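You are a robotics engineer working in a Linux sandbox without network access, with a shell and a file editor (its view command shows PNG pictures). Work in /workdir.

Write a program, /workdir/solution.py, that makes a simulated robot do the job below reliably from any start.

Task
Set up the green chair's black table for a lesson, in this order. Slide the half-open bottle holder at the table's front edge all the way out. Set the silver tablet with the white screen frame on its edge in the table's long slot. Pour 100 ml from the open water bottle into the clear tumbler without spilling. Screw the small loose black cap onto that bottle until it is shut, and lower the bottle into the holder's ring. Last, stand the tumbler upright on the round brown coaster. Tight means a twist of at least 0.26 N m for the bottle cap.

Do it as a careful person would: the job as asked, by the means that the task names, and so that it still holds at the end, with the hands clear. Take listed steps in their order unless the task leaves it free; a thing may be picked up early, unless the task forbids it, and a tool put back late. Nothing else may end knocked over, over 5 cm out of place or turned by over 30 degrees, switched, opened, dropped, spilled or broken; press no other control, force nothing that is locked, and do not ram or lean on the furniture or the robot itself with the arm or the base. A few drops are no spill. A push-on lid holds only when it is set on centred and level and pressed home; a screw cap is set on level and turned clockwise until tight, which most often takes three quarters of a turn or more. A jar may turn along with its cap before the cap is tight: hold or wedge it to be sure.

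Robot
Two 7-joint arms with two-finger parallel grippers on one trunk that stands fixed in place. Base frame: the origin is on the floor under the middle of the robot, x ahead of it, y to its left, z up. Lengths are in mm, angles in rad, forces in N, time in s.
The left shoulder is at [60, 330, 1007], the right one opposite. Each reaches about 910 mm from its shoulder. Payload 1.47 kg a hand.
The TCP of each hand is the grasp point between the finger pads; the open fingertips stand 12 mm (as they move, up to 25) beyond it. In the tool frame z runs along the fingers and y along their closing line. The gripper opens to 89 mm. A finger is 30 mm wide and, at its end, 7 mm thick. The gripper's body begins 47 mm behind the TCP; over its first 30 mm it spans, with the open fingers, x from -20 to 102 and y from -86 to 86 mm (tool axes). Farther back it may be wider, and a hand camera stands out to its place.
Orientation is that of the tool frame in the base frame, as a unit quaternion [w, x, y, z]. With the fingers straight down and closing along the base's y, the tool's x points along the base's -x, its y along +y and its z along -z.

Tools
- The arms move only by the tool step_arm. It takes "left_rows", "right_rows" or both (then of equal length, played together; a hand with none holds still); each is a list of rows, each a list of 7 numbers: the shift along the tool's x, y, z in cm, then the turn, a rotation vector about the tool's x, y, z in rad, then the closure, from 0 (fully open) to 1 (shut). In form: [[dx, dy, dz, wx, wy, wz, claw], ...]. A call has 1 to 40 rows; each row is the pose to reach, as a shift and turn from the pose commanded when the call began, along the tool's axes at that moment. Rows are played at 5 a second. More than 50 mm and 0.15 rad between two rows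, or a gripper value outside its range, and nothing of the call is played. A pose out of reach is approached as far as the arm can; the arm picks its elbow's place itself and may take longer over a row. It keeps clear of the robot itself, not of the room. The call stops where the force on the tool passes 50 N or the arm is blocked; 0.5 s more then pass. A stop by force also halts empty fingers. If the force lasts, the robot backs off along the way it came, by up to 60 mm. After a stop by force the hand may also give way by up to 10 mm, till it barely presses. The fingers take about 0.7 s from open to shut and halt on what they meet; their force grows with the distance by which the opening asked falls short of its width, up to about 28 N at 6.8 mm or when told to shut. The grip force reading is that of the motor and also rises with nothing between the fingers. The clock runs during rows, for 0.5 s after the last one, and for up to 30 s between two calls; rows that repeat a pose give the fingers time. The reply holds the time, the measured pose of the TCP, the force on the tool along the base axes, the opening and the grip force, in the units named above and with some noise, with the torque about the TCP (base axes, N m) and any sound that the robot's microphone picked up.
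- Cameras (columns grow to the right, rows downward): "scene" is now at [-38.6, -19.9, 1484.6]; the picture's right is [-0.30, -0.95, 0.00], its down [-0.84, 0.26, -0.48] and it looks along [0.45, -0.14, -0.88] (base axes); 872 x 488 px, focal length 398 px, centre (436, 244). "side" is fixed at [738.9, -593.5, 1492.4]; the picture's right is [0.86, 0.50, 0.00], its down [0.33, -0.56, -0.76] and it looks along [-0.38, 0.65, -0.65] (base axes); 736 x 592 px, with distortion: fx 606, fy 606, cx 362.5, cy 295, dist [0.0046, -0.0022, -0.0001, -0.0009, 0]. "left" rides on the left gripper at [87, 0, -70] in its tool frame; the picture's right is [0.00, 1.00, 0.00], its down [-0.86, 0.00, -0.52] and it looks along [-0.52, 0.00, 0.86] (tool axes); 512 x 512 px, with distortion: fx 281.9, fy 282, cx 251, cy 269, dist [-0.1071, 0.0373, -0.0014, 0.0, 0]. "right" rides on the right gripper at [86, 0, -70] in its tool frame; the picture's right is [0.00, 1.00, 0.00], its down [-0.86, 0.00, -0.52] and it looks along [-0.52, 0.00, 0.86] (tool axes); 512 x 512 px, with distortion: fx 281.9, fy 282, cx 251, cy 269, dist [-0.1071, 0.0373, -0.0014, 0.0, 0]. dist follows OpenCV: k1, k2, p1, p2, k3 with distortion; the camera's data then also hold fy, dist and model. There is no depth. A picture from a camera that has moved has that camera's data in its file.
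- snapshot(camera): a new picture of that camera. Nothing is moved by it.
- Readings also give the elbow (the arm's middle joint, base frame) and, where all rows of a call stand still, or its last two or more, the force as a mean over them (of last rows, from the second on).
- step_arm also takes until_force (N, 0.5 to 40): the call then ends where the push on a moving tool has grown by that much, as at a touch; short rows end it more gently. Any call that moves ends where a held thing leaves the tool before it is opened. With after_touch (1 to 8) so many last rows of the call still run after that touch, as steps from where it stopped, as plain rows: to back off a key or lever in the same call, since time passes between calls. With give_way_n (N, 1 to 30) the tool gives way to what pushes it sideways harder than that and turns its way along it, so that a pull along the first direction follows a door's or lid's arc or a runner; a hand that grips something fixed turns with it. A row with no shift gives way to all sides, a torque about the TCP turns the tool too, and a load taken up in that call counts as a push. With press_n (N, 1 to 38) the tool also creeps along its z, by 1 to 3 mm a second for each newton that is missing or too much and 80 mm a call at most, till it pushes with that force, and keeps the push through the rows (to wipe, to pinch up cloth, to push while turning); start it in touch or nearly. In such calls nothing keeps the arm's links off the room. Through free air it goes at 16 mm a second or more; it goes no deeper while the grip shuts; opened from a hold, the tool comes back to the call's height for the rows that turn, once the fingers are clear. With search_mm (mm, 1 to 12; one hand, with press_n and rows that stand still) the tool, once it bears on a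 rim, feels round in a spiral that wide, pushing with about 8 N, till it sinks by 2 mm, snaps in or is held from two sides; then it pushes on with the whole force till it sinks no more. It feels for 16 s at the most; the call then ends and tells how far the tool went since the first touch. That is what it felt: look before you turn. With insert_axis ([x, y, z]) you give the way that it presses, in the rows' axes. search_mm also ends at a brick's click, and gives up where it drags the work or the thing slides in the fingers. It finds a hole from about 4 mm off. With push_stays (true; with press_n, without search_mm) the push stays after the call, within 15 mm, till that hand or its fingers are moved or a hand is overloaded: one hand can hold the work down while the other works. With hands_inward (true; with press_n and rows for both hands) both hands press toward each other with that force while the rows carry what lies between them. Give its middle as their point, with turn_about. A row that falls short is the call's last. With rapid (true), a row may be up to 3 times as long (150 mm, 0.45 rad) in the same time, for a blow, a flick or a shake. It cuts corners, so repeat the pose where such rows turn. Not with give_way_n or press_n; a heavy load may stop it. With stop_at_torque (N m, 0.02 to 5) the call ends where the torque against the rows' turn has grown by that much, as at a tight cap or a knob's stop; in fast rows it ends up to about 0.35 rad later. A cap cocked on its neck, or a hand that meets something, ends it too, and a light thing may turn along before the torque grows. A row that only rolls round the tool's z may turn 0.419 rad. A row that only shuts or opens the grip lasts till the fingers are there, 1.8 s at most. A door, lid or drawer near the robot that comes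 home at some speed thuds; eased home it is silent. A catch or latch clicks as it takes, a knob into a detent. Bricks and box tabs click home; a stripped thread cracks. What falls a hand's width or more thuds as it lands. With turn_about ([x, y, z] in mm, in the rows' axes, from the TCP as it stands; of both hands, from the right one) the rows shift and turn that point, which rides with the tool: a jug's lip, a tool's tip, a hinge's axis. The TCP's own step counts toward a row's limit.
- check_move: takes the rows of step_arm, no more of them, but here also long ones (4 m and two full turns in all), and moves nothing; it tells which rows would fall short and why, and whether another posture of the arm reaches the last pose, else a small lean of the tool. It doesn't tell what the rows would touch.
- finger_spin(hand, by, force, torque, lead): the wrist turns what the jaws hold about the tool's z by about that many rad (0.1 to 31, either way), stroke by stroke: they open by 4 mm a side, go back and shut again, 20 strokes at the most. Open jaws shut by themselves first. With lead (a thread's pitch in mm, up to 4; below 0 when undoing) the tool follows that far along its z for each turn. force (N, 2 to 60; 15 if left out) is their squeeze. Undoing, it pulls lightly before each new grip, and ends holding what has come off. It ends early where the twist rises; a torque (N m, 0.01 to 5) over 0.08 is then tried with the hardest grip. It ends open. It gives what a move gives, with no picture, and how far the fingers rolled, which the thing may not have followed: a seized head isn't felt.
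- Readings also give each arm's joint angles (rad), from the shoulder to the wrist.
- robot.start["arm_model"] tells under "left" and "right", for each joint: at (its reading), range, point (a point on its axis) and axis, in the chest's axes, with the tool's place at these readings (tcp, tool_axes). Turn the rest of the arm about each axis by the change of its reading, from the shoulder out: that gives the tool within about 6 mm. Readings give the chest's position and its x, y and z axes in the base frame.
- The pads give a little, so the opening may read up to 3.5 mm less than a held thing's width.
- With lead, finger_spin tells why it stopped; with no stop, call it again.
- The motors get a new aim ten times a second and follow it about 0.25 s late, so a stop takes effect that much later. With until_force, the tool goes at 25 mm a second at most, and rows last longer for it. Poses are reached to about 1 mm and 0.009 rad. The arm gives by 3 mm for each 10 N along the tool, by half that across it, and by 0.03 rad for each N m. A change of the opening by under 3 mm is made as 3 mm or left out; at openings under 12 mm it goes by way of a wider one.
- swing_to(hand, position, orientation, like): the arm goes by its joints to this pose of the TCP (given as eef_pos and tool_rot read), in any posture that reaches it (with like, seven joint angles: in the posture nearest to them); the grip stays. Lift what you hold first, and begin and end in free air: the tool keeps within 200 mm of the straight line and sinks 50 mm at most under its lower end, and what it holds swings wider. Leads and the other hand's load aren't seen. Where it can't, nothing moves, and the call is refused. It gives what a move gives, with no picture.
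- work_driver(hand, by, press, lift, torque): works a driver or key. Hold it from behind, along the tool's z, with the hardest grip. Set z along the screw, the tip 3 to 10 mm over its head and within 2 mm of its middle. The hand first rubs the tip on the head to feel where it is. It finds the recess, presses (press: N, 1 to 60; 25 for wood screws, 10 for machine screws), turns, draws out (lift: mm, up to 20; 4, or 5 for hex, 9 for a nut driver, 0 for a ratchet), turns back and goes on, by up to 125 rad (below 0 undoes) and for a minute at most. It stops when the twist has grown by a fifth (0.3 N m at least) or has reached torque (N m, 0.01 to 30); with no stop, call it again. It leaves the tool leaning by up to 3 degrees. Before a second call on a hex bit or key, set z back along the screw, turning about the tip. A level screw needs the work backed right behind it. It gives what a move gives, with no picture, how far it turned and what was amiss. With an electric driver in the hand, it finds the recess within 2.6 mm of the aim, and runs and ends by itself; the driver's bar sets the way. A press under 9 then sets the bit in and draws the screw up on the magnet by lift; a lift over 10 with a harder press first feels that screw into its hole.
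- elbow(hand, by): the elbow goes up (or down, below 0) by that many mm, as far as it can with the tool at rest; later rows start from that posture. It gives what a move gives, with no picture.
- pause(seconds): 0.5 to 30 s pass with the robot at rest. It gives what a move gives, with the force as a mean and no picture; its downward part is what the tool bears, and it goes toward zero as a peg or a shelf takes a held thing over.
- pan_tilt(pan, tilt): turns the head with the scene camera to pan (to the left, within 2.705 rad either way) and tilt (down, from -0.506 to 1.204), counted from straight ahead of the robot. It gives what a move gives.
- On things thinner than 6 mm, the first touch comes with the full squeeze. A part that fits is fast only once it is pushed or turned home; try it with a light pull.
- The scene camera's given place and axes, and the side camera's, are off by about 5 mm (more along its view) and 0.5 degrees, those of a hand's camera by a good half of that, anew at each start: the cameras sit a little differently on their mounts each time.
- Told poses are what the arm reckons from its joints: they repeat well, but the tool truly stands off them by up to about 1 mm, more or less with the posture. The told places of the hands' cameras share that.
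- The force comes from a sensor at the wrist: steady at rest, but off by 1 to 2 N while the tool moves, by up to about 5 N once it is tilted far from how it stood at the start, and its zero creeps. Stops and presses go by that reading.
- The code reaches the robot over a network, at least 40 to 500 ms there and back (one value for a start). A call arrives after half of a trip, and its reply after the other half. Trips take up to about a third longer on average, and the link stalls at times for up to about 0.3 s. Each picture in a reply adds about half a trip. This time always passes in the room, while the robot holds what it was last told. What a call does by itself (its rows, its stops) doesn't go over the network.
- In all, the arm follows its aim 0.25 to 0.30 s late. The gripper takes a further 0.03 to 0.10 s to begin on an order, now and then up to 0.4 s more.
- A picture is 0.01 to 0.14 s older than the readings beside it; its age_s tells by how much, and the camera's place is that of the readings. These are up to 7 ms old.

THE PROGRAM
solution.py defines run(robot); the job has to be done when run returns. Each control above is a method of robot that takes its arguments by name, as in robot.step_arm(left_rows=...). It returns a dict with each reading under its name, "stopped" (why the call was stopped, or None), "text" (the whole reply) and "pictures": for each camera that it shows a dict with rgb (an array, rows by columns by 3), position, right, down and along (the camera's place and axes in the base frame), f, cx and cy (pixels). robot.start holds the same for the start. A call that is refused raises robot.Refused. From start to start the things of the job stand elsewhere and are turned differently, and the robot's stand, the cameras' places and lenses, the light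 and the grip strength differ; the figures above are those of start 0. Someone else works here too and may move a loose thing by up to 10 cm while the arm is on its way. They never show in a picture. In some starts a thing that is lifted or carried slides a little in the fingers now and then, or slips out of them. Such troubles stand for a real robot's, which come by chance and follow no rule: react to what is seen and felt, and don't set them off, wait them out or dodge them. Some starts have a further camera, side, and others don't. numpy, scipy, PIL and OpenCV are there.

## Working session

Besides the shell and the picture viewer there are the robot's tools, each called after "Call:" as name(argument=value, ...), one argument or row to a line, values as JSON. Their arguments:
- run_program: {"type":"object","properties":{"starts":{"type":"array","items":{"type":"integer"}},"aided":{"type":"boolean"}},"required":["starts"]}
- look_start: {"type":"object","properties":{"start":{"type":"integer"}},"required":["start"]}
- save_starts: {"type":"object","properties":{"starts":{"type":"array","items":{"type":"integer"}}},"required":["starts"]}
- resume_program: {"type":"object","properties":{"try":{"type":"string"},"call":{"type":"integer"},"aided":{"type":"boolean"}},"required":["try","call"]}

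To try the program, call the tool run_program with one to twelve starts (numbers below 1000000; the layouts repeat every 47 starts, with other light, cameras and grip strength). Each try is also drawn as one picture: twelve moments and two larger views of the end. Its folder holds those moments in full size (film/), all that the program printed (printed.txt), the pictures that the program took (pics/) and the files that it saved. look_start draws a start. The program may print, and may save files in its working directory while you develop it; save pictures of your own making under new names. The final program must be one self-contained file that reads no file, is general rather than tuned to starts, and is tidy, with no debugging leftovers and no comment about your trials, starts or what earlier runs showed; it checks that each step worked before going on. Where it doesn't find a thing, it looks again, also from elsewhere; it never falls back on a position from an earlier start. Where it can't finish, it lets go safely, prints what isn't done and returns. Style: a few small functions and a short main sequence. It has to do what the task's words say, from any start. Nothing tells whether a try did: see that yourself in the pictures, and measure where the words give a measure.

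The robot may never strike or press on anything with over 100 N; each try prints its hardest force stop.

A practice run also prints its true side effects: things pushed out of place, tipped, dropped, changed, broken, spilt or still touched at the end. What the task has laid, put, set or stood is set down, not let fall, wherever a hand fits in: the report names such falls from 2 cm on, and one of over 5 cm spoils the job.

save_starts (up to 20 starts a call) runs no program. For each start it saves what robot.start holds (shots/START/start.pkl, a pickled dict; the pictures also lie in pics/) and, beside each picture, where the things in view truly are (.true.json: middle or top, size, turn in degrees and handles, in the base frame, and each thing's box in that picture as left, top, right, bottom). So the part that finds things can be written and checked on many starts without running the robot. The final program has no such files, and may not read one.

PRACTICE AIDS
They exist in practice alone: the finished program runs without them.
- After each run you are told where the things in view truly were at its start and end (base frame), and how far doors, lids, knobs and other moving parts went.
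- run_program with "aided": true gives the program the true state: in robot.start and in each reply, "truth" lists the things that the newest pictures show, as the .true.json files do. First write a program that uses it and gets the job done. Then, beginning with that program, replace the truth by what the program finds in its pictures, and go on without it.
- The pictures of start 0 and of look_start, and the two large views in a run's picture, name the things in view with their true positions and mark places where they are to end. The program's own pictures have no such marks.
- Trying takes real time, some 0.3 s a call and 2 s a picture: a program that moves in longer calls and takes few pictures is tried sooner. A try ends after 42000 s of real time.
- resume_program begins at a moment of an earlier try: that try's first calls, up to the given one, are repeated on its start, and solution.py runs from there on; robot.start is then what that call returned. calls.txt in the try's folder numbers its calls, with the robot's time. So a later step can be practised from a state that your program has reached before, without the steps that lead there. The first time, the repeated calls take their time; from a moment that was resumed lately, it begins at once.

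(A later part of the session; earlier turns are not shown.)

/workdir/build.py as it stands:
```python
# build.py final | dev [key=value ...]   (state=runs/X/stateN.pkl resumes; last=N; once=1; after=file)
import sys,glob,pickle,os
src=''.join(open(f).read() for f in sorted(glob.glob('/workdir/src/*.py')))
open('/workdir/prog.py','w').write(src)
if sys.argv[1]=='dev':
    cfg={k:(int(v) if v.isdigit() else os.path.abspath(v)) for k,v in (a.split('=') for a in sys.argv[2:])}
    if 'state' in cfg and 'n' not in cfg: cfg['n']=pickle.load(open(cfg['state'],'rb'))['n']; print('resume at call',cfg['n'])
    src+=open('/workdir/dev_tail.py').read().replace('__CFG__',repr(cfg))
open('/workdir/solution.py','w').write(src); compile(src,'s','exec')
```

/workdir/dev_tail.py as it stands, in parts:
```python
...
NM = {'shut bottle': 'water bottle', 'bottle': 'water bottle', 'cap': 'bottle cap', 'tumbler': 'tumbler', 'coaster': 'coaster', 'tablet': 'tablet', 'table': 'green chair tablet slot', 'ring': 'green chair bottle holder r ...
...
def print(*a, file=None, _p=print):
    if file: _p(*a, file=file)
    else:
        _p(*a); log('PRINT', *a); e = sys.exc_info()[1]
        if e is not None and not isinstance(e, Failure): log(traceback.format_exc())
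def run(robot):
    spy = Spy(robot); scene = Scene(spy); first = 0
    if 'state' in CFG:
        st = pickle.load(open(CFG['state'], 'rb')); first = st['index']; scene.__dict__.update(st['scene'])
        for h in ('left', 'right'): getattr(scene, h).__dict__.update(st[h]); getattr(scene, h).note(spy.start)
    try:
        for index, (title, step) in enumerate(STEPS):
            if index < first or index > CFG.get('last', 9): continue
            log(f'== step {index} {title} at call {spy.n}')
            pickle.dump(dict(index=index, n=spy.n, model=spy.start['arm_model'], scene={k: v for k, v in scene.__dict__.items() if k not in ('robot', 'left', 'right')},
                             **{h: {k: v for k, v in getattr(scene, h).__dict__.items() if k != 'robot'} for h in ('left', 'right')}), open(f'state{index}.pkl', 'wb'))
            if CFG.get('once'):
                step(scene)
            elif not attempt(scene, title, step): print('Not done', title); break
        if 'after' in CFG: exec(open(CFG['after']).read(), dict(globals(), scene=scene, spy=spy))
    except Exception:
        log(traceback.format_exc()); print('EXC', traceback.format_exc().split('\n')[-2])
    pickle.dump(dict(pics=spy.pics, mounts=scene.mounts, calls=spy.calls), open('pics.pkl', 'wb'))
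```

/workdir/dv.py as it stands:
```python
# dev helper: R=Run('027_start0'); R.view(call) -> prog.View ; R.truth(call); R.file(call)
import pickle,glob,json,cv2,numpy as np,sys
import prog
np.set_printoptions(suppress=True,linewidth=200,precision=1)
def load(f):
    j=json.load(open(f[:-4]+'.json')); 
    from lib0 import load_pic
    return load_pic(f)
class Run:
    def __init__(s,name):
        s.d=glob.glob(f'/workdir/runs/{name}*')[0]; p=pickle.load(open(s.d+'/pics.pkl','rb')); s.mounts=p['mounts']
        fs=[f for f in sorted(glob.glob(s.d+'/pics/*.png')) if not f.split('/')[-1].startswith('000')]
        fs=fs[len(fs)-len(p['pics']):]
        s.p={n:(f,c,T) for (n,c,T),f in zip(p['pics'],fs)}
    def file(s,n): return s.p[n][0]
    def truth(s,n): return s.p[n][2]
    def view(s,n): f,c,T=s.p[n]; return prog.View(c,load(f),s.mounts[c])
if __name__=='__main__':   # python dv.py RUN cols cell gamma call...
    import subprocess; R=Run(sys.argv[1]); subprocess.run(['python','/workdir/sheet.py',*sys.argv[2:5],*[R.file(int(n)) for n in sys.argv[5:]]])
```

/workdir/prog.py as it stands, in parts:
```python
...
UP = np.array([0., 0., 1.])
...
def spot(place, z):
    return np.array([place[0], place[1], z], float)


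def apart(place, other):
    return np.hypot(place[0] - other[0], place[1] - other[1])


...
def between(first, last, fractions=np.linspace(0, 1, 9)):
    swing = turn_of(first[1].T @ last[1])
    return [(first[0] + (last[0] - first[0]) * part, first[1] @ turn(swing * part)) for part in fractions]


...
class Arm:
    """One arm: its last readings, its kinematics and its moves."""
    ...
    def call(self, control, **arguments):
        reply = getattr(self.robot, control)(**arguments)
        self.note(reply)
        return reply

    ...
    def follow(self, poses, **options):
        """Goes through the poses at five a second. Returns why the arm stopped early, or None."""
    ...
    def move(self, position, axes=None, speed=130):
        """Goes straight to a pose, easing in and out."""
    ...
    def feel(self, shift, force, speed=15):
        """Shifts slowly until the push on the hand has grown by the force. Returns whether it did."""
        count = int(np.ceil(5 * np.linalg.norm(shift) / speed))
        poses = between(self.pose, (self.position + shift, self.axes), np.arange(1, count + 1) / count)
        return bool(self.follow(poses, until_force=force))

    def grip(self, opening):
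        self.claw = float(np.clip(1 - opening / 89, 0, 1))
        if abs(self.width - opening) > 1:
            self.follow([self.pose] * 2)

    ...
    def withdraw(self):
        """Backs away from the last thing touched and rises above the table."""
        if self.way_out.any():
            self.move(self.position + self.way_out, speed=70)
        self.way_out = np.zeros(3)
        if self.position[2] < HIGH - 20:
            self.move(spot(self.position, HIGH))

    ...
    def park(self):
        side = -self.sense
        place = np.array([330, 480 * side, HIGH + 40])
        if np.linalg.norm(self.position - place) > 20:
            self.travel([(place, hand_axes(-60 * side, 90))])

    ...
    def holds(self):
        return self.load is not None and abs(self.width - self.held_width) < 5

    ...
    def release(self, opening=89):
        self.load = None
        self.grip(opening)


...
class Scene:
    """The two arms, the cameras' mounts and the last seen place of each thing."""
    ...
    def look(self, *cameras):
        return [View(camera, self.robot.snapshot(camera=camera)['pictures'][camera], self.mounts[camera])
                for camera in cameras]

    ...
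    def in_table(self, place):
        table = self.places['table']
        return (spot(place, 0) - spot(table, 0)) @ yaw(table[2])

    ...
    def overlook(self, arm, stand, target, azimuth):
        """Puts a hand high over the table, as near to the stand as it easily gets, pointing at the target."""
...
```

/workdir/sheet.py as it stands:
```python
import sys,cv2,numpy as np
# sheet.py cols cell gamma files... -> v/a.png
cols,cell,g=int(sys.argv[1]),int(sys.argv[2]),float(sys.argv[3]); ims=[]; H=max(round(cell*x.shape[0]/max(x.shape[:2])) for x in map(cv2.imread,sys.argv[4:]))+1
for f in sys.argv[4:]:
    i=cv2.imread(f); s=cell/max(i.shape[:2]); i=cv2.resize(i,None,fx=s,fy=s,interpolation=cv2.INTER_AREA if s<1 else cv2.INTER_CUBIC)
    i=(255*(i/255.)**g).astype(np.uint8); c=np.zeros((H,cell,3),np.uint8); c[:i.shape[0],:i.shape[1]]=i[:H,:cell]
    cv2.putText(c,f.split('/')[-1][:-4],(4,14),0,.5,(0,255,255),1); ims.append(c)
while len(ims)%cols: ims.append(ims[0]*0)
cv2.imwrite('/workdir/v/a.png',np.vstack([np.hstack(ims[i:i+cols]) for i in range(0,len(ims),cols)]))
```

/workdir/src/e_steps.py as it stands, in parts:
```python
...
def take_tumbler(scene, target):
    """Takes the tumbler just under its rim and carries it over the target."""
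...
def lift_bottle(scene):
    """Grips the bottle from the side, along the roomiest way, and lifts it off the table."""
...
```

```bash
cd /workdir && for s in 117; do awk '/== step 6/,0' runs/033_start$s/log.txt | sed -E 's/q\[[^]]*\]//' | cut -c1-150 | head -42; done; echo; grep -B14 -A8 "PRINT" runs/033_start156/log.txt | cut -c1-190; grep -B7 "no longer" runs/033_start119/log.txt | cut -c1-170
```

```text
== step 6 stand the tumbler on the coaster at call 210
#211 424s park/travel r [329.9, -480.6, 1099.6] F [0.2, 0.1, 0.1] w 89.0    
#212 426s overlook/travel l [518.3, 128.4, 1079.5] F [-0.3, -0.5, 1.4] w 61.4    
#213 427s overlook/grip l [518.1, 128.0, 1080.0] F [-0.3, -0.7, 1.5] w 89.0    
  see table ls span 30 score 0.68/0.25 ok [415.1 -82.8   1.5] err [0.1 1.2]
  see coaster l span 12 score 0.96/0.25 ok [ 667.3 -139.7    0. ] err [-0.7  2.3]
#216 429s overlook/travel l [556.5, 269.8, 1080.1] F [0.1, -0.6, 0.8] w 89.0    
  see table ls span 30 score 0.64/0.25 ok [415.6 -83.    1.5] err [0.6 1. ]
  see tumbler l span 12 score 0.68/0.25 ok [723.8 193.7   0. ] err [-2.2  0.7]
#219 433s park/travel l [329.9, 479.6, 1100.3] F [0.2, -0.8, 0.2] w 89.0    
  choose take_tumbler option 0/96 gap 93 (0.1s)
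#220 437s take_tumbler/travel r [679.9, 112.5, 1060.5] F [0.2, 0.0, 0.6] w 89.0    
  see tumbler r span 12 score 0.69/0.25 ok [726.7 192.3   0. ] err [ 0.7 -0.7]
#222 439s approach/move r [682.9, 111.7, 938.7] F [0.2, -0.3, 0.1] w 89.0    
  see tumbler r span 12 score 0.75/0.25 ok [727.  193.3   0. ] err [1.  0.3]
#224 441s approach/move r [704.9, 152.4, 895.1] F [0.2, 0.1, 0.3] w 89.0    
  see tumbler r span 12 score 0.79/0.25 ok [726.7 194.1   0. ] err [0.7 1.1]
#226 444s approach/move r [726.6, 194.5, 848.3] F [0.2, -0.3, 0.4] w 89.0    
#227 446s take/grip r [727.1, 195.1, 848.6] F [-0.4, -1.3, 2.0] w 79.4    
  TRUE #228 tumbler moved [ 0.  0. 23.] to [726. 194. 839.]
#228 448s take_tumbler/move r [727.0, 195.0, 871.8] F [0.0, -0.1, -2.2] w 79.4    
  TRUE #229 tumbler moved [ -55. -327.  -23.] to [ 671. -133.  816.]
  TRUE #229 coaster moved [-18. -71.   0.] to [ 650. -213.  773.]
#229 454s carry/move r [667.8, -138.6, 874.3] F [0.3, 1.9, 3.8] w 79.4    
#230 455s carry/move r [667.4, -139.3, 874.2] F [1.2, 2.6, 5.6] w 79.4    
  see coaster rs span 12 score 0.19/0.37 NO [ 667.3 -139.7    0. ] err  true [649.0, -214.0, 773.0]
PRINT Could not stand the tumbler on the coaster: the coaster is no longer where it was.
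#233 456s let_go/move r [667.5, -139.8, 874.4] F [1.0, 2.5, 5.7] w 79.4    
  TRUE #234 tumbler moved [ 63. 330.   0.] to [734. 196. 816.]
#234 462s carry/move r [730.2, 190.5, 874.2] F [-0.7, -2.7, 6.2] w 79.4    
#235 463s carry/move r [727.4, 195.6, 874.1] F [0.5, -2.0, 6.0] w 79.4    
#236 464s carry/move r [727.3, 195.5, 874.0] F [1.5, -0.6, 9.2] w 79.4    
#237 465s carry/move r [727.8, 196.1, 874.0] F [-1.6, -2.7, 14.5] w 79.4    
#238 466s let_go/feel r [728.2, 195.7, 874.0] F [-0.1, 0.4, 0.9] w 79.4  {'until_force': 2.5}  stopped in row 3 (right hand): 
#239 467s release/grip r [728.1, 196.4, 873.6] F [0.1, -0.3, 0.1] w 89.0    
#240 470s withdraw/move r [684.8, 115.3, 965.3] F [0.3, 0.2, 0.5] w 89.0    
#241 472s withdraw/move r [685.0, 115.8, 1060.3] F [0.2, 0.1, 0.3] w 89.0    
#242 474s park/travel r [329.5, -480.0, 1100.3] F [0.1, 0.1, 0.5] w 89.0    
#243 478s overlook/travel l [517.1, 127.6, 1079.7] F [-0.3, -0.8, 1.5] w 89.0    
  see table ls span 30 score 0.68/0.25 ok [414.8 -80.5   1.3] err [-0.2  1.5]
  see coaster l span 12 score 0.03/0.37 NO [ 667.3 -139.7    0. ] err  true [649.0, -213.0, 773.0]
#246 483s overlook/travel l [496.0, 85.6, 1080.1] F [-0.1, -0.5, 0.3] w 89.0    

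#115 214s carry/move r [664.5, 122.2, 971.6] F [-0.3, -0.2, -2.7] w 77.6 q[ 0.6 0.7 0.1 1.2 0  0.8 -0.2]   
  TRUE #116 tumbler moved [ -1.   1. -99.] to [664. 124. 840.]
#116 217s carry/move r [663.5, 123.2, 872.0] F [-0.3, -0.2, -2.3] w 77.6 q[ 0.5 0.8 0.1 1.3 0  0.6 -0.2]   
  TRUE #117 tumbler moved [  0.   0. -24.] to [664. 124. 816.]
#117 221s set_tumbler_down/feel r [663.5, 123.0, 848.5] F [-0.3, -0.4, -1.1] w 77.6 q[ 0.5 0.8 0.1 1.3 0  0.6 -0.2] {'until_force': 3}  stopped in row 15 (right hand): 
#118 222s release/grip r [663.5, 123.0, 848.5] F [-0.6, -0.2, 0.2] w 88.9 q[ 0.5 0.8 0.1 1.3 0  0.6 -0.2]   
#119 225s withdraw/move r [632.0, 89.0, 948.8] F [-0.2, -0.3, -0.1] w 88.9 q[ 0.5 0.6 0.1 1.5 0  0.7 -0.2]   
#120 227s withdraw/move r [631.2, 89.0, 1059.8] F [-0.1, -0.1, 0.2] w 88.9 q[ 0.5 0.5 0.1 1.3 0  1 -0.2]   
#121 231s overlook/travel l [545.3, 206.8, 1080.0] F [0.2, -0.2, -0.4] w 88.9 q[-0.2 -0.2 0.4 2.1 0.3 0.9 1.4]   
  see table ls span 30 score 0.57/0.25 ok [364.7 -85.4   1.5] err [-0.3  0.6]
  see tumbler l span 12 score 0.66/0.25 ok [666.  123.3   0. ] err [ 2.  -0.7]
#123 REFUSED swing_to it found no way there; nothing moved
#125 234s travel/move l [511.8, 117.3, 1080.3] F [11.7, 29.8, -0.6] w 89.3 q[-0.2 -0.2 0.5 2  0.3 1.1 1.7]   
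#126 236s travel/move l [508.6, 109.9, 1078.9] F [0.1, 1.0, -1.8] w 88.9 q[-0.2 -0.2 0.5 2  0.3 1.1 1.7]   stopped in row 3 (left hand): the force on the tool passed its limit at 51 N (the r
PRINT Could not pour the water: the left arm was stopped: stopped in row 3 (left hand): the force on the tool passed its limit at 51 N (the readings are from after the stop) (hand on the oth
#127 240s park/travel l [329.7, 479.9, 1099.9] F [0.0, 0.0, -0.7] w 88.9 q[ 0.2 -0.7 -0.5 2.2 -0.3 1.6 -1.2]   
#128 243s park/travel r [329.1, -480.0, 1100.1] F [-0.1, -0.2, 0.0] w 88.9 q[ 0.2 -0.7 -0.5 2.2 -0.3 1.6 -1.2]   
#129 247s overlook/travel l [545.5, 207.7, 1079.7] F [-0.2, -0.2, -0.4] w 88.9 q[-0.2 -0.2 0.4 2.1 0.3 0.9 1.4]   
  see table ls span 30 score 0.57/0.25 ok [364.7 -85.3   1.5] err [-0.3  0.7]
  see tumbler l span 12 score 0.67/0.25 ok [666.2 123.4   0. ] err [ 2.2 -0.6]
#132 250s overlook/travel l [501.5, 96.0, 1080.3] F [-0.2, -0.2, -0.8] w 88.9 q[-0.2 -0.2 0.5 2  0.3 1.1 1.7]   
  see table ls span 30 score 0.63/0.25 ok [364.8 -85.3   1.5] err [-0.2  0.7]
  see bottle l span 12 score 0.58/0.25 ok [564.2  14.    0. ] err [0.2 1. ]
#113 178s take_tumbler/travel r [662.5, -96.1, 1059.7] F [0.6, 0.0, -0.3] w 88.9 q[ 0.3 0.7 -0.4 1  1  1.7 -1.8]   
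  see tumbler r span 12 score 0.56/0.25 ok [645.1  -7.8   0. ] err [2.1 0.2]
#115 180s approach/move r [663.3, -97.6, 939.8] F [1.0, -0.3, 0.0] w 88.9 q[ 0.4 0.7 -0.4 1.3 1.1 1.5 -2 ]   
  see tumbler r span 12 score 0.68/0.25 ok [643.8  -8.1   0. ] err [ 0.8 -0.1]
  TRUE #117 tumbler moved [29. 82.  0.] to [672.  74. 816.]
#117 182s approach/move r [653.2, -52.7, 894.4] F [1.1, -0.6, 0.0] w 88.9 q[ 0.5 0.8 -0.4 1.4 1.1 1.3 -2 ]   
  see tumbler r span 12 score 0.07/0.37 NO [643.8  -8.1   0. ] err  true [672.0, 74.0, 816.0]
PRINT Could not pour the water: the tumbler is no longer where it was.
```

```bash
cd /workdir && cat > t7.py <<'E'
import pickle,sys,glob,numpy as np
for d in sorted(glob.glob('runs/033*')):
    C=pickle.load(open(d+'/pics.pkl','rb'))['calls']
    s=[(c['n'],l[:70]) for c in C for l in c['text'].split('\n') if 'sound' in l.lower() or 'heard' in l.lower()]
    print(d[5:],s[:8])
C=pickle.load(open('runs/033_start117/pics.pkl','rb'))['calls']
print([c for c in C if c['n']==229][0]['text'])
E
python t7.py | cut -c1-400; python dv.py 033_start117 3 520 .8 225 231 232; ls runs/033_start117 runs/033_start117/film
```

```text
033_start101 []
033_start107 []
033_start112 [(110, 'heard: crack')]
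033_start113 []
033_start115 []
033_start116 []
033_start117 []
033_start119 [(147, 'heard: crack')]
033_start120 []
033_start125 []
033_start156 []
033_start99 []
time: 453.8
left_eef_pos: [329.8, 479.9, 1100.1]
left_tool_rot: [0.001, 0.867, -0.499, 0.0]
left_ft_force: [-0.2, -0.1, 0.0]
left_ft_torque: [0.05, -0.04, 0.0]
left_width: 89.0
left_finger_force: 0.2
left_joint angles: [0.239, -0.675, -0.492, 2.161, -0.298, 1.595, -1.211]
left_elbow: [-77.0, 389.1, 1265.0]
right_eef_pos: [667.8, -138.6, 874.3]
right_tool_rot: [-0.198, 0.791, 0.474, 0.332]
right_ft_force: [0.3, 1.9, 3.8]
right_ft_torque: [0.0, -0.07, 0.03]
right_width: 79.4
right_finger_force: 28.0
right_joint angles: [-0.054, 0.469, 0.274, 1.895, 1.114, 0.541, -1.836]
right_elbow: [238.1, -326.1, 1246.1]
right joints allow a turn about the tool's z of: [4.887, -2.618]
chest position: [-0.1, 0.3, 1006.9]
chest axes: [[1.0, 0.0, 0.0001], [0.0, 1.0, -0.0001], [-0.0001, 0.0001, 1.0]]
head pan, tilt: [-0.23, 0.808]
runs/033_start117:
calls.txt
film
film.png
log.txt
pics
pics.pkl
printed.txt
solution.py
state0.pkl
state1.pkl
state2.pkl
state3.pkl
state4.pkl
state5.pkl
state6.pkl

runs/033_start117/film:
00_0s.png
01_32s.png
02_67s.png
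03_96s.png
04_121s.png
05_149s.png
06_233s.png
07_310s.png
08_428s.png
09_455s.png
10_495s.png
11_530s.png
```

View /workdir/v/a.png

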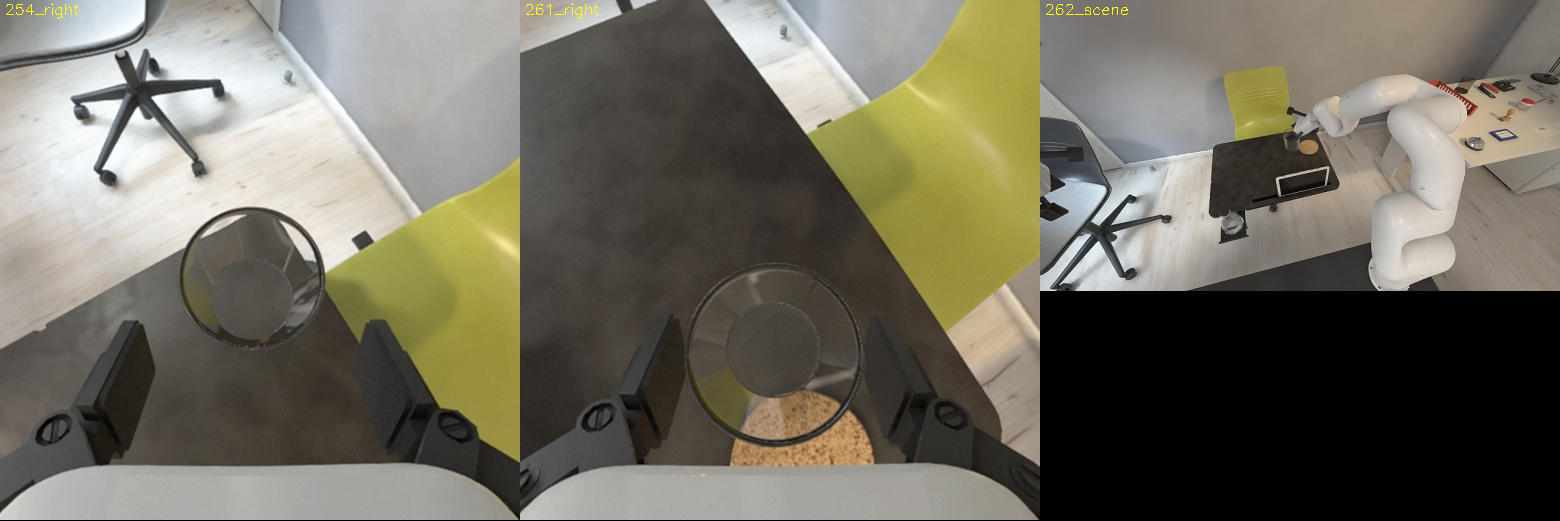

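```bash
cd /workdir
cat > exp/probe.py <<'E'
T=spy.T
for t in spy.start['truth']: T[t['name']]=t
sl=T['green chair tablet slot']['top']; scene.places['table']=np.array([sl[0],sl[1],1.4])
scene.left.park(); scene.right.park(); scene.overlook(scene.left,(170,150),(190,140),80); scene.look('left'); scene.left.park()
C=lambda k:np.array(T[NM[k]]['centre'],float)
def sync(*a):
    for k in ('bottle','tumbler','cap','coaster'): scene.places[k]=spot(C(k),0)
    return True
sync(); Scene.confirm=sync; Scene.look=lambda *a:[]; Scene.locate=sync
arm=scene.right
def out(*a):
    with open('probe.txt','a') as f: print(*a,file=f)
def legs(k,vec,n):
    p0=arm.position.copy(); rel0=C(k)-p0; s=''; z0=arm.force[2]
    for i in range(n):
        goal=p0+vec*((i+1)%2); parts=np.sin(np.arange(1,12)/11*np.pi/2)**2
        st=arm.follow(between(arm.pose,(goal,arm.axes),parts)); r=C(k)-arm.position-rel0
        if abs(r).max()>1.9 or st:
            s+=f" [{i}: {r} tilt {T[NM[k]].get('tilt')} w{arm.width} dF{arm.force[2]-z0:.1f} {(st or '')[:150]}]"; rel0=C(k)-arm.position
        if st or C(k)[2]<{'tumbler':819,'bottle':860}[k]: break
    return s
for rep in range(3):
    take_tumbler(scene,C('tumbler')); s=f'tumbler lifted to {C("tumbler")[2]-816:.0f} w{arm.width}'
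    arm.move(arm.position+16*UP,speed=40); s+=f' {C("tumbler")[2]-816:.0f}'
    v=np.array([0,60.,0])*(1 if scene.in_table(arm.position)[1]<230 else -1)
    if apart(arm.position+v,C('bottle'))<100: v=np.array([25.,0,0])
    out(s,legs('tumbler',v,8))
    if arm.holds() and arm.force[2]<0: arm.feel(-50*UP,3,20)
    arm.release(); arm.way_out=-110*arm.axes[:,2]; arm.withdraw(); sync()
import builtins
_take=Arm.take
def take(s,name,place,widths):
    r=''
    for w in (73,70,67,64):
        s.grip(w); a=s.call('pause',seconds=.5); r+=f" {w}:{s.width}/{a['right_finger_force']}"+('CRACK' if 'crack' in a['text'] else '')
    out('bottle',r); g=s.grip; s.grip=lambda w:None; _take(s,name,place,widths); del s.grip
Arm.take=take
scene.cramped=False
g=run.__globals__; g['make_room']=lambda s:None
for rep in range(2):
    lift_bottle(scene); out(f'bottle lifted to {C("bottle")[2]-857:.0f} w{arm.width}',legs('bottle',-60*spot(arm.axes[:,2],0),8))
    if arm.holds() and C('bottle')[2]>859: arm.feel(-40*UP,2.5,15)
    arm.release(79); arm.way_out=-95*arm.axes[:,2]; arm.withdraw(); sync()
E
sed -i "s/if index < first or index > CFG.get('last', 9): continue/if index < first or index > CFG.get('last', 9) or CFG.get('skip'): continue/" dev_tail.py && python build.py dev skip=1 after=exp/probe.py
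```

```text
(no output)
```

Call:
run_program(
  starts=[117,112,119,200,201,202,204,205],
  aided=true,
)

```text
start 117: the program ran to its end; ended at 238 s after 114 calls; force stops 0; side effects: chair holder was not taken as far as it goes; picture: runs/034_start117/film.png
truly, at the start (base frame, mm): green chair bottle holder middle [401.0, 164.0, 759.0], slid to 60.0 (shut 0.0, open 102.0); tablet middle [551.0, -170.0, 776.0], turned -180.0 degrees; green chair tablet slot top [415.0, -85.0, 757.0], turned -89.0 degrees; water bottle middle [625.0, 6.0, 857.0], turned -121.0 degrees; tumbler middle [725.0, 193.0, 816.0], turned -31.0 degrees; green chair bottle holder ring top [376.0, 163.0, 710.0], turned -89.0 degrees; coaster middle [668.0, -118.0, 773.0], turned -107.0 degrees; bottle cap middle [570.0, 150.0, 777.0], turned -90.0 degrees; green chair holder stirrup middle [394.0, 164.0, 724.0], turned to -37.1 degrees (shut -90.0, open 0.0); green chair table middle [598.0, -21.0, 761.0], turned to -0.0 degrees (shut 0.0, open 268.0)
truly, at the end (base frame, mm): green chair bottle holder middle [401.0, 164.0, 759.0], slid to 60.1 (shut 0.0, open 102.0); tablet middle [551.0, -170.0, 776.0], turned -180.0 degrees; green chair tablet slot top [415.0, -85.0, 757.0], turned -89.0 degrees; water bottle middle [627.0, 7.0, 857.0], turned -120.0 degrees; tumbler middle [731.0, 135.0, 816.0], turned -35.0 degrees; green chair bottle holder ring top [376.0, 163.0, 710.0], turned -89.0 degrees; coaster middle [668.0, -118.0, 773.0], turned -107.0 degrees; green chair table middle [598.0, -21.0, 761.0], turned to -0.0 degrees (shut 0.0, open 268.0); bottle cap middle [570.0, 150.0, 777.0], turned -90.0 degrees
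truly, parts that move: green chair bottle holder slides from 0 (shut) to 102 (open) mm: 60 at the start, 60 to 60.1 on the way, 60.1 at the end; green chair holder stirrup turns from -90 (shut) to 0 (open) degrees: -37.1 at the start, -37.1 to -37 on the way, -37 at the end; green chair table turns from 0 (shut) to 268 (open) degrees: -0 at the start, -0 to -0 on the way, -0 at the end; green chair table bracket turns from 0 (shut) to -100 (open) degrees: 0 at the start, 0 to 0 on the way, 0 at the end

start 112: the program ran to its end; ended at 282 s after 116 calls; force stops 0; side effects: chair holder was not taken as far as it goes; picture: runs/034_start112/film.png
truly, at the start (base frame, mm): green chair bottle holder middle [351.0, 214.0, 759.0], slid to 60.0 (shut 0.0, open 102.0); tablet middle [501.0, -120.0, 776.0], turned -180.0 degrees; green chair tablet slot top [364.0, -35.0, 757.0], turned -89.0 degrees; water bottle middle [515.0, 110.0, 857.0], turned -103.0 degrees; tumbler middle [623.0, 227.0, 816.0], turned -167.0 degrees; green chair bottle holder ring top [326.0, 214.0, 710.0], turned -89.0 degrees; coaster middle [599.0, -50.0, 773.0], turned 5.0 degrees; bottle cap middle [520.0, 200.0, 777.0], turned -90.0 degrees; green chair holder stirrup middle [344.0, 214.0, 724.0], turned to -37.1 degrees (shut -90.0, open 0.0)
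truly, at the end (base frame, mm): green chair bottle holder middle [351.0, 214.0, 759.0], slid to 60.1 (shut 0.0, open 102.0); tablet middle [501.0, -120.0, 776.0], turned -180.0 degrees; green chair tablet slot top [364.0, -35.0, 757.0], turned -89.0 degrees; water bottle middle [517.0, 112.0, 857.0], turned -103.0 degrees; tumbler middle [628.0, 229.0, 816.0], turned -168.0 degrees; green chair bottle holder ring top [326.0, 214.0, 710.0], turned -89.0 degrees; coaster middle [599.0, -51.0, 773.0], turned 5.0 degrees; green chair table middle [548.0, 29.0, 761.0], turned to -0.0 degrees (shut 0.0, open 268.0); bottle cap middle [520.0, 200.0, 777.0], turned -90.0 degrees; green chair holder stirrup middle [344.0, 214.0, 724.0], turned to -37.0 degrees (shut -90.0, open 0.0)
truly, parts that move: green chair bottle holder slides from 0 (shut) to 102 (open) mm: 60 at the start, 60 to 60.1 on the way, 60.1 at the end; green chair holder stirrup turns from -90 (shut) to 0 (open) degrees: -37.1 at the start, -37.1 to -37 on the way, -37 at the end; green chair table turns from 0 (shut) to 268 (open) degrees: -0 at the start, -0 to -0 on the way, -0 at the end; green chair table bracket turns from 0 (shut) to -100 (open) degrees: 0 at the start, 0 to 0 on the way, 0 at the end

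start 119: the program ran to its end; ended at 250 s after 116 calls; force stops 0; side effects: chair holder was not taken as far as it goes; picture: runs/034_start119/film.png
truly, at the start (base frame, mm): green chair bottle holder middle [351.0, 164.0, 759.0], slid to 60.0 (shut 0.0, open 102.0); tablet middle [500.0, -170.0, 775.0], turned -179.0 degrees; green chair tablet slot top [364.0, -85.0, 757.0], turned -89.0 degrees; water bottle middle [524.0, 39.0, 857.0], turned -71.0 degrees; tumbler middle [643.0, -7.0, 816.0], turned 173.0 degrees; green chair bottle holder ring top [326.0, 164.0, 710.0], turned -89.0 degrees; coaster middle [648.0, -221.0, 773.0], turned -131.0 degrees; bottle cap middle [520.0, 150.0, 777.0], turned -90.0 degrees; green chair table middle [548.0, -21.0, 761.0], turned to -0.0 degrees (shut 0.0, open 268.0); green chair holder stirrup middle [344.0, 164.0, 724.0], turned to -37.1 degrees (shut -90.0, open 0.0)
truly, at the end (base frame, mm): green chair bottle holder middle [351.0, 164.0, 759.0], slid to 60.0 (shut 0.0, open 102.0); tablet middle [500.0, -170.0, 775.0], turned -179.0 degrees; green chair tablet slot top [364.0, -85.0, 757.0], turned -89.0 degrees; water bottle middle [525.0, 40.0, 857.0], turned -65.0 degrees; tumbler middle [644.0, -6.0, 816.0], turned -175.0 degrees; green chair bottle holder ring top [326.0, 164.0, 710.0], turned -89.0 degrees; coaster middle [648.0, -221.0, 773.0], turned -131.0 degrees; green chair table middle [548.0, -21.0, 761.0], turned to -0.0 degrees (shut 0.0, open 268.0); bottle cap middle [520.0, 150.0, 777.0], turned -90.0 degrees; green chair holder stirrup middle [344.0, 164.0, 724.0], turned to -37.0 degrees (shut -90.0, open 0.0)
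truly, parts that move: green chair bottle holder slides from 0 (shut) to 102 (open) mm: 60 at the start, 60 to 60 on the way, 60 at the end; green chair table turns from 0 (shut) to 268 (open) degrees: -0 at the start, -0 to -0 on the way, -0 at the end; green chair holder stirrup turns from -90 (shut) to 0 (open) degrees: -37.1 at the start, -37.1 to -37 on the way, -37 at the end

start 200: the program ran to its end; ended at 264 s after 116 calls; force stops 0; side effects: chair holder was not taken as far as it goes; picture: runs/034_start200/film.png
truly, at the start (base frame, mm): green chair bottle holder middle [351.0, 114.0, 759.0], slid to 60.0 (shut 0.0, open 102.0); tablet middle [502.0, -220.0, 775.0], turned -180.0 degrees; green chair tablet slot top [365.0, -135.0, 757.0], turned -89.0 degrees; water bottle middle [586.0, 1.0, 857.0], turned 72.0 degrees; tumbler middle [692.0, 158.0, 816.0], turned 68.0 degrees; green chair bottle holder ring top [326.0, 113.0, 710.0], turned -89.0 degrees; coaster middle [690.0, -159.0, 773.0], turned 150.0 degrees
truly, at the end (base frame, mm): green chair bottle holder middle [351.0, 114.0, 759.0], slid to 60.1 (shut 0.0, open 102.0); tablet middle [502.0, -220.0, 775.0], turned -180.0 degrees; green chair tablet slot top [365.0, -135.0, 757.0], turned -89.0 degrees; water bottle middle [587.0, 2.0, 857.0], turned 71.0 degrees; tumbler middle [692.0, 159.0, 816.0], turned 70.0 degrees; green chair bottle holder ring top [326.0, 114.0, 710.0], turned -89.0 degrees; coaster middle [690.0, -159.0, 773.0], turned 150.0 degrees; green chair table middle [548.0, -71.0, 761.0], turned to -0.0 degrees (shut 0.0, open 268.0); bottle cap middle [520.0, 100.0, 777.0], turned -90.0 degrees; green chair table bracket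 middle [647.0, 107.0, 741.0], turned to 0.0 degrees (shut 0.0, open -100.0)
truly, parts that move: green chair bottle holder slides from 0 (shut) to 102 (open) mm: 60 at the start, 60 to 60.1 on the way, 60.1 at the end; green chair table turns from 0 (shut) to 268 (open) degrees: -0 at the start, -0 to -0 on the way, -0 at the end; green chair table bracket turns from 0 (shut) to -100 (open) degrees: 0 at the start, 0 to 0 on the way, 0 at the end; green chair holder stirrup turns from -90 (shut) to 0 (open) degrees: -37.1 at the start, -37.1 to -37 on the way, -37 at the end; green chair swing arm turns from 0 (shut) to -75 (open) degrees: -0 at the start, -0 to -0 on the way, -0 at the end

start 201: the program ran to its end; ended at 33 s after 13 calls; force stops 0; side effects: chair holder was not taken as far as it goes; picture: runs/034_start201/film.png
truly, at the start (base frame, mm): green chair bottle holder middle [301.0, 164.0, 759.0], slid to 60.0 (shut 0.0, open 102.0); tablet middle [450.0, -170.0, 775.0], turned -179.0 degrees; green chair tablet slot top [314.0, -85.0, 757.0], turned -89.0 degrees; water bottle middle [480.0, 49.0, 857.0], turned -122.0 degrees; tumbler middle [588.0, -5.0, 816.0], turned 176.0 degrees; green chair bottle holder ring top [276.0, 164.0, 710.0], turned -89.0 degrees; coaster middle [631.0, -219.0, 773.0], turned 4.0 degrees; bottle cap middle [470.0, 150.0, 777.0], turned -90.0 degrees; green chair table middle [498.0, -21.0, 761.0], turned to -0.0 degrees (shut 0.0, open 268.0); green chair holder stirrup middle [294.0, 164.0, 724.0], turned to -37.1 degrees (shut -90.0, open 0.0)
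truly, at the end (base frame, mm): green chair bottle holder middle [301.0, 164.0, 759.0], slid to 60.0 (shut 0.0, open 102.0); tablet middle [450.0, -170.0, 775.0], turned -179.0 degrees; green chair tablet slot top [315.0, -85.0, 757.0], turned -89.0 degrees; water bottle middle [480.0, 49.0, 857.0], turned -122.0 degrees; tumbler middle [579.0, 0.0, 816.0], turned -179.0 degrees; green chair bottle holder ring top [276.0, 163.0, 710.0], turned -89.0 degrees; coaster middle [631.0, -219.0, 773.0], turned 4.0 degrees; green chair table middle [498.0, -21.0, 761.0], turned to -0.0 degrees (shut 0.0, open 268.0); green chair table bracket middle [597.0, 157.0, 741.0], turned to 0.0 degrees (shut 0.0, open -100.0); bottle cap middle [470.0, 150.0, 777.0], turned -90.0 degrees; green chair holder stirrup middle [294.0, 164.0, 724.0], turned to -37.1 degrees (shut -90.0, open 0.0)
truly, parts that move: green chair bottle holder slides from 0 (shut) to 102 (open) mm: 60 at the start, 60 to 60 on the way, 60 at the end; green chair table turns from 0 (shut) to 268 (open) degrees: -0 at the start, -0 to -0 on the way, -0 at the end; green chair holder stirrup turns from -90 (shut) to 0 (open) degrees: -37.1 at the start, -37.1 to -37.1 on the way, -37.1 at the end; green chair table bracket turns from 0 (shut) to -100 (open) degrees: 0 at the start, 0 to 0 on the way, 0 at the end; green chair swing arm turns from 0 (shut) to -75 (open) degrees: 0 at the start, 0 to 0 on the way, 0 at the end
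EXC <run_path>.Failure: the right arm was stopped: stopped in row 3 (right hand): the held thing left the tool; the commanded pose is now the measured one

start 202: the program ran to its end; ended at 254 s after 116 calls; force stops 0; side effects: chair holder was not taken as far as it goes; picture: runs/034_start202/film.png
truly, at the start (base frame, mm): green chair bottle holder middle [351.0, 164.0, 759.0], slid to 60.0 (shut 0.0, open 102.0); tablet middle [502.0, -170.0, 775.0], turned -180.0 degrees; green chair tablet slot top [365.0, -85.0, 757.0], turned -89.0 degrees; water bottle middle [529.0, 5.0, 857.0], turned -90.0 degrees; tumbler middle [645.0, 168.0, 816.0], turned -107.0 degrees; green chair bottle holder ring top [326.0, 164.0, 710.0], turned -89.0 degrees; coaster middle [644.0, -35.0, 773.0], turned -26.0 degrees; bottle cap middle [520.0, 150.0, 777.0], turned -90.0 degrees; green chair holder stirrup middle [344.0, 164.0, 724.0], turned to -37.1 degrees (shut -90.0, open 0.0); green chair table middle [548.0, -21.0, 761.0], turned to -0.0 degrees (shut 0.0, open 268.0)
truly, at the end (base frame, mm): green chair bottle holder middle [351.0, 164.0, 759.0], slid to 60.0 (shut 0.0, open 102.0); tablet middle [502.0, -170.0, 775.0], turned -180.0 degrees; green chair tablet slot top [365.0, -85.0, 757.0], turned -89.0 degrees; water bottle middle [529.0, 9.0, 857.0], turned -89.0 degrees; tumbler middle [646.0, 172.0, 816.0], turned -105.0 degrees; green chair bottle holder ring top [326.0, 164.0, 710.0], turned -89.0 degrees; coaster middle [644.0, -35.0, 773.0], turned -26.0 degrees; green chair table middle [548.0, -21.0, 761.0], turned to -0.0 degrees (shut 0.0, open 268.0); bottle cap middle [520.0, 150.0, 777.0], turned -90.0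 degrees; green chair table bracket middle [647.0, 158.0, 741.0], turned to 0.0 degrees (shut 0.0, open -100.0)
truly, parts that move: green chair bottle holder slides from 0 (shut) to 102 (open) mm: 60 at the start, 60 to 60 on the way, 60 at the end; green chair holder stirrup turns from -90 (shut) to 0 (open) degrees: -37.1 at the start, -37.1 to -37 on the way, -37 at the end; green chair table turns from 0 (shut) to 268 (open) degrees: -0 at the start, -0 to -0 on the way, -0 at the end; green chair table bracket turns from 0 (shut) to -100 (open) degrees: 0 at the start, 0 to 0 on the way, 0 at the end; green chair swing arm turns from 0 (shut) to -75 (open) degrees: -0 at the start, -0 to -0 on the way, -0 at the end

start 204: the program ran to its end; ended at 129 s after 53 calls; force stops 0; side effects: chair holder was not taken as far as it goes; picture: runs/034_start204/film.png
truly, at the start (base frame, mm): green chair bottle holder middle [301.0, 214.0, 759.0], slid to 60.0 (shut 0.0, open 102.0); tablet middle [449.0, -119.0, 776.0], turned -179.0 degrees; green chair tablet slot top [315.0, -35.0, 757.0], turned -89.0 degrees; water bottle middle [485.0, 66.0, 857.0], turned -165.0 degrees; tumbler middle [582.0, 69.0, 816.0], turned 0.0 degrees; green chair bottle holder ring top [276.0, 213.0, 710.0], turned -89.0 degrees; coaster middle [560.0, -108.0, 773.0], turned -39.0 degrees; bottle cap middle [470.0, 200.0, 777.0], turned -90.0 degrees; green chair table middle [498.0, 29.0, 761.0], turned to -0.0 degrees (shut 0.0, open 268.0); green chair holder stirrup middle [294.0, 214.0, 724.0], turned to -37.1 degrees (shut -90.0, open 0.0)
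truly, at the end (base frame, mm): green chair bottle holder middle [301.0, 214.0, 759.0], slid to 60.0 (shut 0.0, open 102.0); tablet middle [449.0, -119.0, 776.0], turned -179.0 degrees; green chair tablet slot top [315.0, -35.0, 757.0], turned -89.0 degrees; water bottle middle [485.0, 66.0, 857.0], turned -165.0 degrees; tumbler middle [584.0, 68.0, 816.0], turned 4.0 degrees; green chair bottle holder ring top [276.0, 213.0, 710.0], turned -89.0 degrees; coaster middle [560.0, -108.0, 773.0], turned -39.0 degrees; green chair table middle [498.0, 29.0, 761.0], turned to -0.0 degrees (shut 0.0, open 268.0); bottle cap middle [470.0, 200.0, 777.0], turned -90.0 degrees; silver tablet volume down button middle [518.0, -152.0, 780.0], slid to -0.0 (shut 0.0, open 0.0); green chair holder stirrup middle [294.0, 214.0, 724.0], turned to -37.0 degrees (shut -90.0, open 0.0)
truly, parts that move: green chair bottle holder slides from 0 (shut) to 102 (open) mm: 60 at the start, 60 to 60 on the way, 60 at the end; green chair table turns from 0 (shut) to 268 (open) degrees: -0 at the start, -0 to -0 on the way, -0 at the end; green chair holder stirrup turns from -90 (shut) to 0 (open) degrees: -37.1 at the start, -37.1 to -37 on the way, -37 at the end; green chair table bracket turns from 0 (shut) to -100 (open) degrees: 0 at the start, 0 to 0 on the way, 0 at the end; green chair swing arm turns from 0 (shut) to -75 (open) degrees: -0 at the start, -0 to -0 on the way, -0 at the end; silver tablet volume down button slides from 0 (shut) to 0 (open) mm: -0 at the start, -0 to -0 on the way, -0 at the end
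EXC <run_path>.Failure: the right arm was stopped: stopped in row 3 (right hand): the held thing left the tool; the commanded pose is now the measured one

start 205: the program ran to its end; ended at 295 s after 116 calls; force stops 0; side effects: chair holder was not taken as far as it goes; picture: runs/034_start205/film.png
truly, at the start (base frame, mm): green chair bottle holder middle [351.0, 114.0, 759.0], slid to 60.0 (shut 0.0, open 102.0); tablet middle [500.0, -220.0, 775.0], turned -179.0 degrees; green chair tablet slot top [364.0, -135.0, 757.0], turned -89.0 degrees; water bottle middle [523.0, -6.0, 857.0], turned -25.0 degrees; tumbler middle [637.0, 18.0, 816.0], turned 136.0 degrees; green chair bottle holder ring top [326.0, 114.0, 710.0], turned -89.0 degrees; coaster middle [657.0, -194.0, 773.0], turned 29.0 degrees; bottle cap middle [520.0, 100.0, 777.0], turned -90.0 degrees; green chair holder stirrup middle [344.0, 114.0, 724.0], turned to -37.1 degrees (shut -90.0, open 0.0); green chair table middle [548.0, -71.0, 761.0], turned to -0.0 degrees (shut 0.0, open 268.0)
truly, at the end (base frame, mm): green chair bottle holder middle [351.0, 114.0, 759.0], slid to 60.1 (shut 0.0, open 102.0); tablet middle [500.0, -220.0, 775.0], turned -179.0 degrees; green chair tablet slot top [364.0, -135.0, 757.0], turned -89.0 degrees; water bottle middle [525.0, -3.0, 857.0], turned -26.0 degrees; tumbler middle [640.0, 17.0, 816.0], turned 136.0 degrees; green chair bottle holder ring top [326.0, 114.0, 710.0], turned -89.0 degrees; coaster middle [657.0, -194.0, 773.0], turned 29.0 degrees; green chair table middle [548.0, -71.0, 761.0], turned to -0.0 degrees (shut 0.0, open 268.0); bottle cap middle [520.0, 100.0, 777.0], turned -90.0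 degrees; green chair holder stirrup middle [344.0, 114.0, 724.0], turned to -37.0 degrees (shut -90.0, open 0.0)
truly, parts that move: green chair bottle holder slides from 0 (shut) to 102 (open) mm: 60 at the start, 60 to 60.1 on the way, 60.1 at the end; green chair holder stirrup turns from -90 (shut) to 0 (open) degrees: -37.1 at the start, -37.1 to -37 on the way, -37 at the end; green chair table turns from 0 (shut) to 268 (open) degrees: -0 at the start, -0 to -0 on the way, -0 at the end
```

```bash
cd /workdir; for d in runs/034*; do echo "== $d"; cat $d/probe.txt 2>/dev/null | cut -c1-420; done; for s in 201 204; do grep -v "^  File\|^    " runs/034_start$s/log.txt | sed -E 's/q\[[^]]*\]//' | tail -7 | cut -c1-200; done
```

```text
== runs/034_start112
tumbler lifted to 23 w78.0 39 
tumbler lifted to 23 w78.0 39 
tumbler lifted to 23 w78.0 39 
bottle  73:72.8/0.0 70:69.9/0.2 67:67.6/2.5 64:65.5/7.5
bottle lifted to 30 w65.5 
bottle  73:73.3/0.0 70:70.5/0.1 67:67.6/2.4 64:66.0/6.5
bottle lifted to 30 w66.0 
== runs/034_start117
tumbler lifted to 23 w78.4 39 
tumbler lifted to 24 w77.4 40  [4: [  7.5   2.5 -42.1] tilt 1 w78.1 dF2.6 ]
tumbler lifted to 23 w78.4 39 
bottle  73:73.0/0.0 70:69.4/0.4 67:67.5/2.3 64:65.6/6.6
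bottle lifted to 30 w65.6  [2: [ 0.  -0.5 -2.1] tilt 1 w65.3 dF0.1 ]
bottle  73:73.3/0.2 70:70.1/0.0 67:66.6/3.5 64:65.3/5.5
bottle lifted to 30 w65.3 
== runs/034_start119
tumbler lifted to 24 w79.2 40  [5: [ 0.4 -0.7 -2.1] tilt 1 w79.2 dF0.3 ]
tumbler lifted to 24 w79.2 40 
tumbler lifted to 25 w78.4 40 
bottle  73:72.9/0.1 70:69.8/0.1 67:67.9/2.7 64:66.3/6.4
bottle lifted to 30 w66.3 
bottle  73:72.9/0.0 70:69.8/0.3 67:67.9/2.1 64:65.9/6.3
bottle lifted to 13 w65.5 
== runs/034_start200
tumbler lifted to 23 w79.2 39 
tumbler lifted to 24 w79.2 39 
tumbler lifted to 23 w79.2 40 
bottle  73:72.8/0.1 70:70.0/0.1 67:68.0/3.0 64:65.6/7.3
bottle lifted to 30 w65.6 
bottle  73:72.4/0.1 70:69.5/0.2 67:67.7/3.0 64:65.6/7.0
bottle lifted to 30 w65.6 
== runs/034_start201
== runs/034_start202
tumbler lifted to 24 w78.0 39 
tumbler lifted to 24 w78.0 40 
tumbler lifted to 24 w77.6 40 
bottle  73:72.8/0.0 70:69.9/0.0 67:67.6/2.1 64:65.3/6.7
bottle lifted to 31 w65.3  [3: [ 0.6 -1.1 -1.9] tilt 2 w65.3 dF-0.1 ]
bottle  73:72.8/0.0 70:69.9/0.1 67:67.6/2.2 64:65.3/5.9
bottle lifted to 29 w65.3  [5: [ 0.3 -4.1 -2.8] tilt 4 w65.3 dF-0.2 ]
== runs/034_start204
tumbler lifted to 25 w78.9 41 
tumbler lifted to 24 w78.5 40 
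== runs/034_start205
tumbler lifted to 23 w79.2 40 
tumbler lifted to 24 w79.2 40 
tumbler lifted to 23 w79.2 39 
bottle  73:72.4/0.0 70:69.6/0.0 67:68.0/3.7 64:66.0/8.6
bottle lifted to 30 w66.0 
bottle  73:72.8/0.2 70:70.0/0.3 67:67.6/4.2 64:66.4/8.0
bottle lifted to 30 w66.4 
#12 30s carry/move r [587.7, -5.5, 872.2] F [-0.8, -0.3, -2.4] w 79.2    
  TRUE #13 tumbler moved [ -8.   5. -23.] to [579.   0. 816.]
#13 32s <module>/move r [588.2, -4.9, 887.9] F [-0.4, -0.2, 0.6] w 0.0    stopped in row 3 (right hand): the held thing left the tool; the commanded pose is now the measured one
Traceback (most recent call last):
<run_path>.Failure: the right arm was stopped: stopped in row 3 (right hand): the held thing left the tool; the commanded pose is now the measured one

PRINT EXC <run_path>.Failure: the right arm was stopped: stopped in row 3 (right hand): the held thing left the tool; the commanded pose is now the measured one
#51 126s take_tumbler/move r [585.2, 66.5, 872.5] F [0.1, 0.1, -2.9] w 78.5    
#52 127s carry/move r [583.3, 66.9, 872.0] F [0.1, -0.1, -2.9] w 78.5    
#53 128s <module>/move r [583.6, 67.4, 887.9] F [0.3, 0.2, -0.5] w 43.6    stopped in row 3 (right hand): the held thing left the tool; the commanded pose is now the measured one
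Traceback (most recent call last):
<run_path>.Failure: the right arm was stopped: stopped in row 3 (right hand): the held thing left the tool; the commanded pose is now the measured one

PRINT EXC <run_path>.Failure: the right arm was stopped: stopped in row 3 (right hand): the held thing left the tool; the commanded pose is now the measured one
```

```bash
cd /workdir
for d in runs/032* runs/033*; do echo "$d $(awk '/== step/{s=$3} /carry\/move/{gsub(/[\[\],]/," "); if($7>m[s])m[s]=$7} END{for(k in m)printf "s%s:%d ",k,m[k]}' $d/log.txt)"; done; grep -h "choose take_tumbler" runs/033*/log.txt | awk '{print $4,$6}' | tr '\n' ';'
```

```text
runs/032_start55 s3:932 s5:974 s6:872 
runs/032_start60 s3:872 
runs/032_start63 s3:944 s5:974 s6:871 
runs/032_start71 s3:864 s5:974 s6:872 
runs/033_start101 s3:864 s4:864 s5:973 s6:871 
runs/033_start107 s3:872 s4:863 s5:973 s6:873 
runs/033_start112 s3:864 s4:864 s5:1095 s6:872 
runs/033_start113 s3:864 s4:863 s5:975 s6:872 
runs/033_start115 s3:864 s4:864 s5:974 s6:873 
runs/033_start116 s3:864 s4:864 s5:974 s6:871 
runs/033_start117 s3:904 s4:904 s5:974 s6:874 
runs/033_start119 s3:863 s4:864 s5:974 s6:872 
runs/033_start120 s3:864 s4:863 s5:974 s6:872 
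runs/033_start125 s3:864 s4:865 s5:974 s6:872 
runs/033_start156 s3:972 s4:863 s5:974 s6:871 
runs/033_start99 s3:944 s4:863 s5:975 s6:872 
0/96 100;2/96 26;0/96 100;0/96 70;0/96 100;0/96 100;0/96 100;0/96 93;0/96 97;4/96 33;0/96 100;0/96 100;0/96 71;77/96 25;0/96 100;0/96 100;
```

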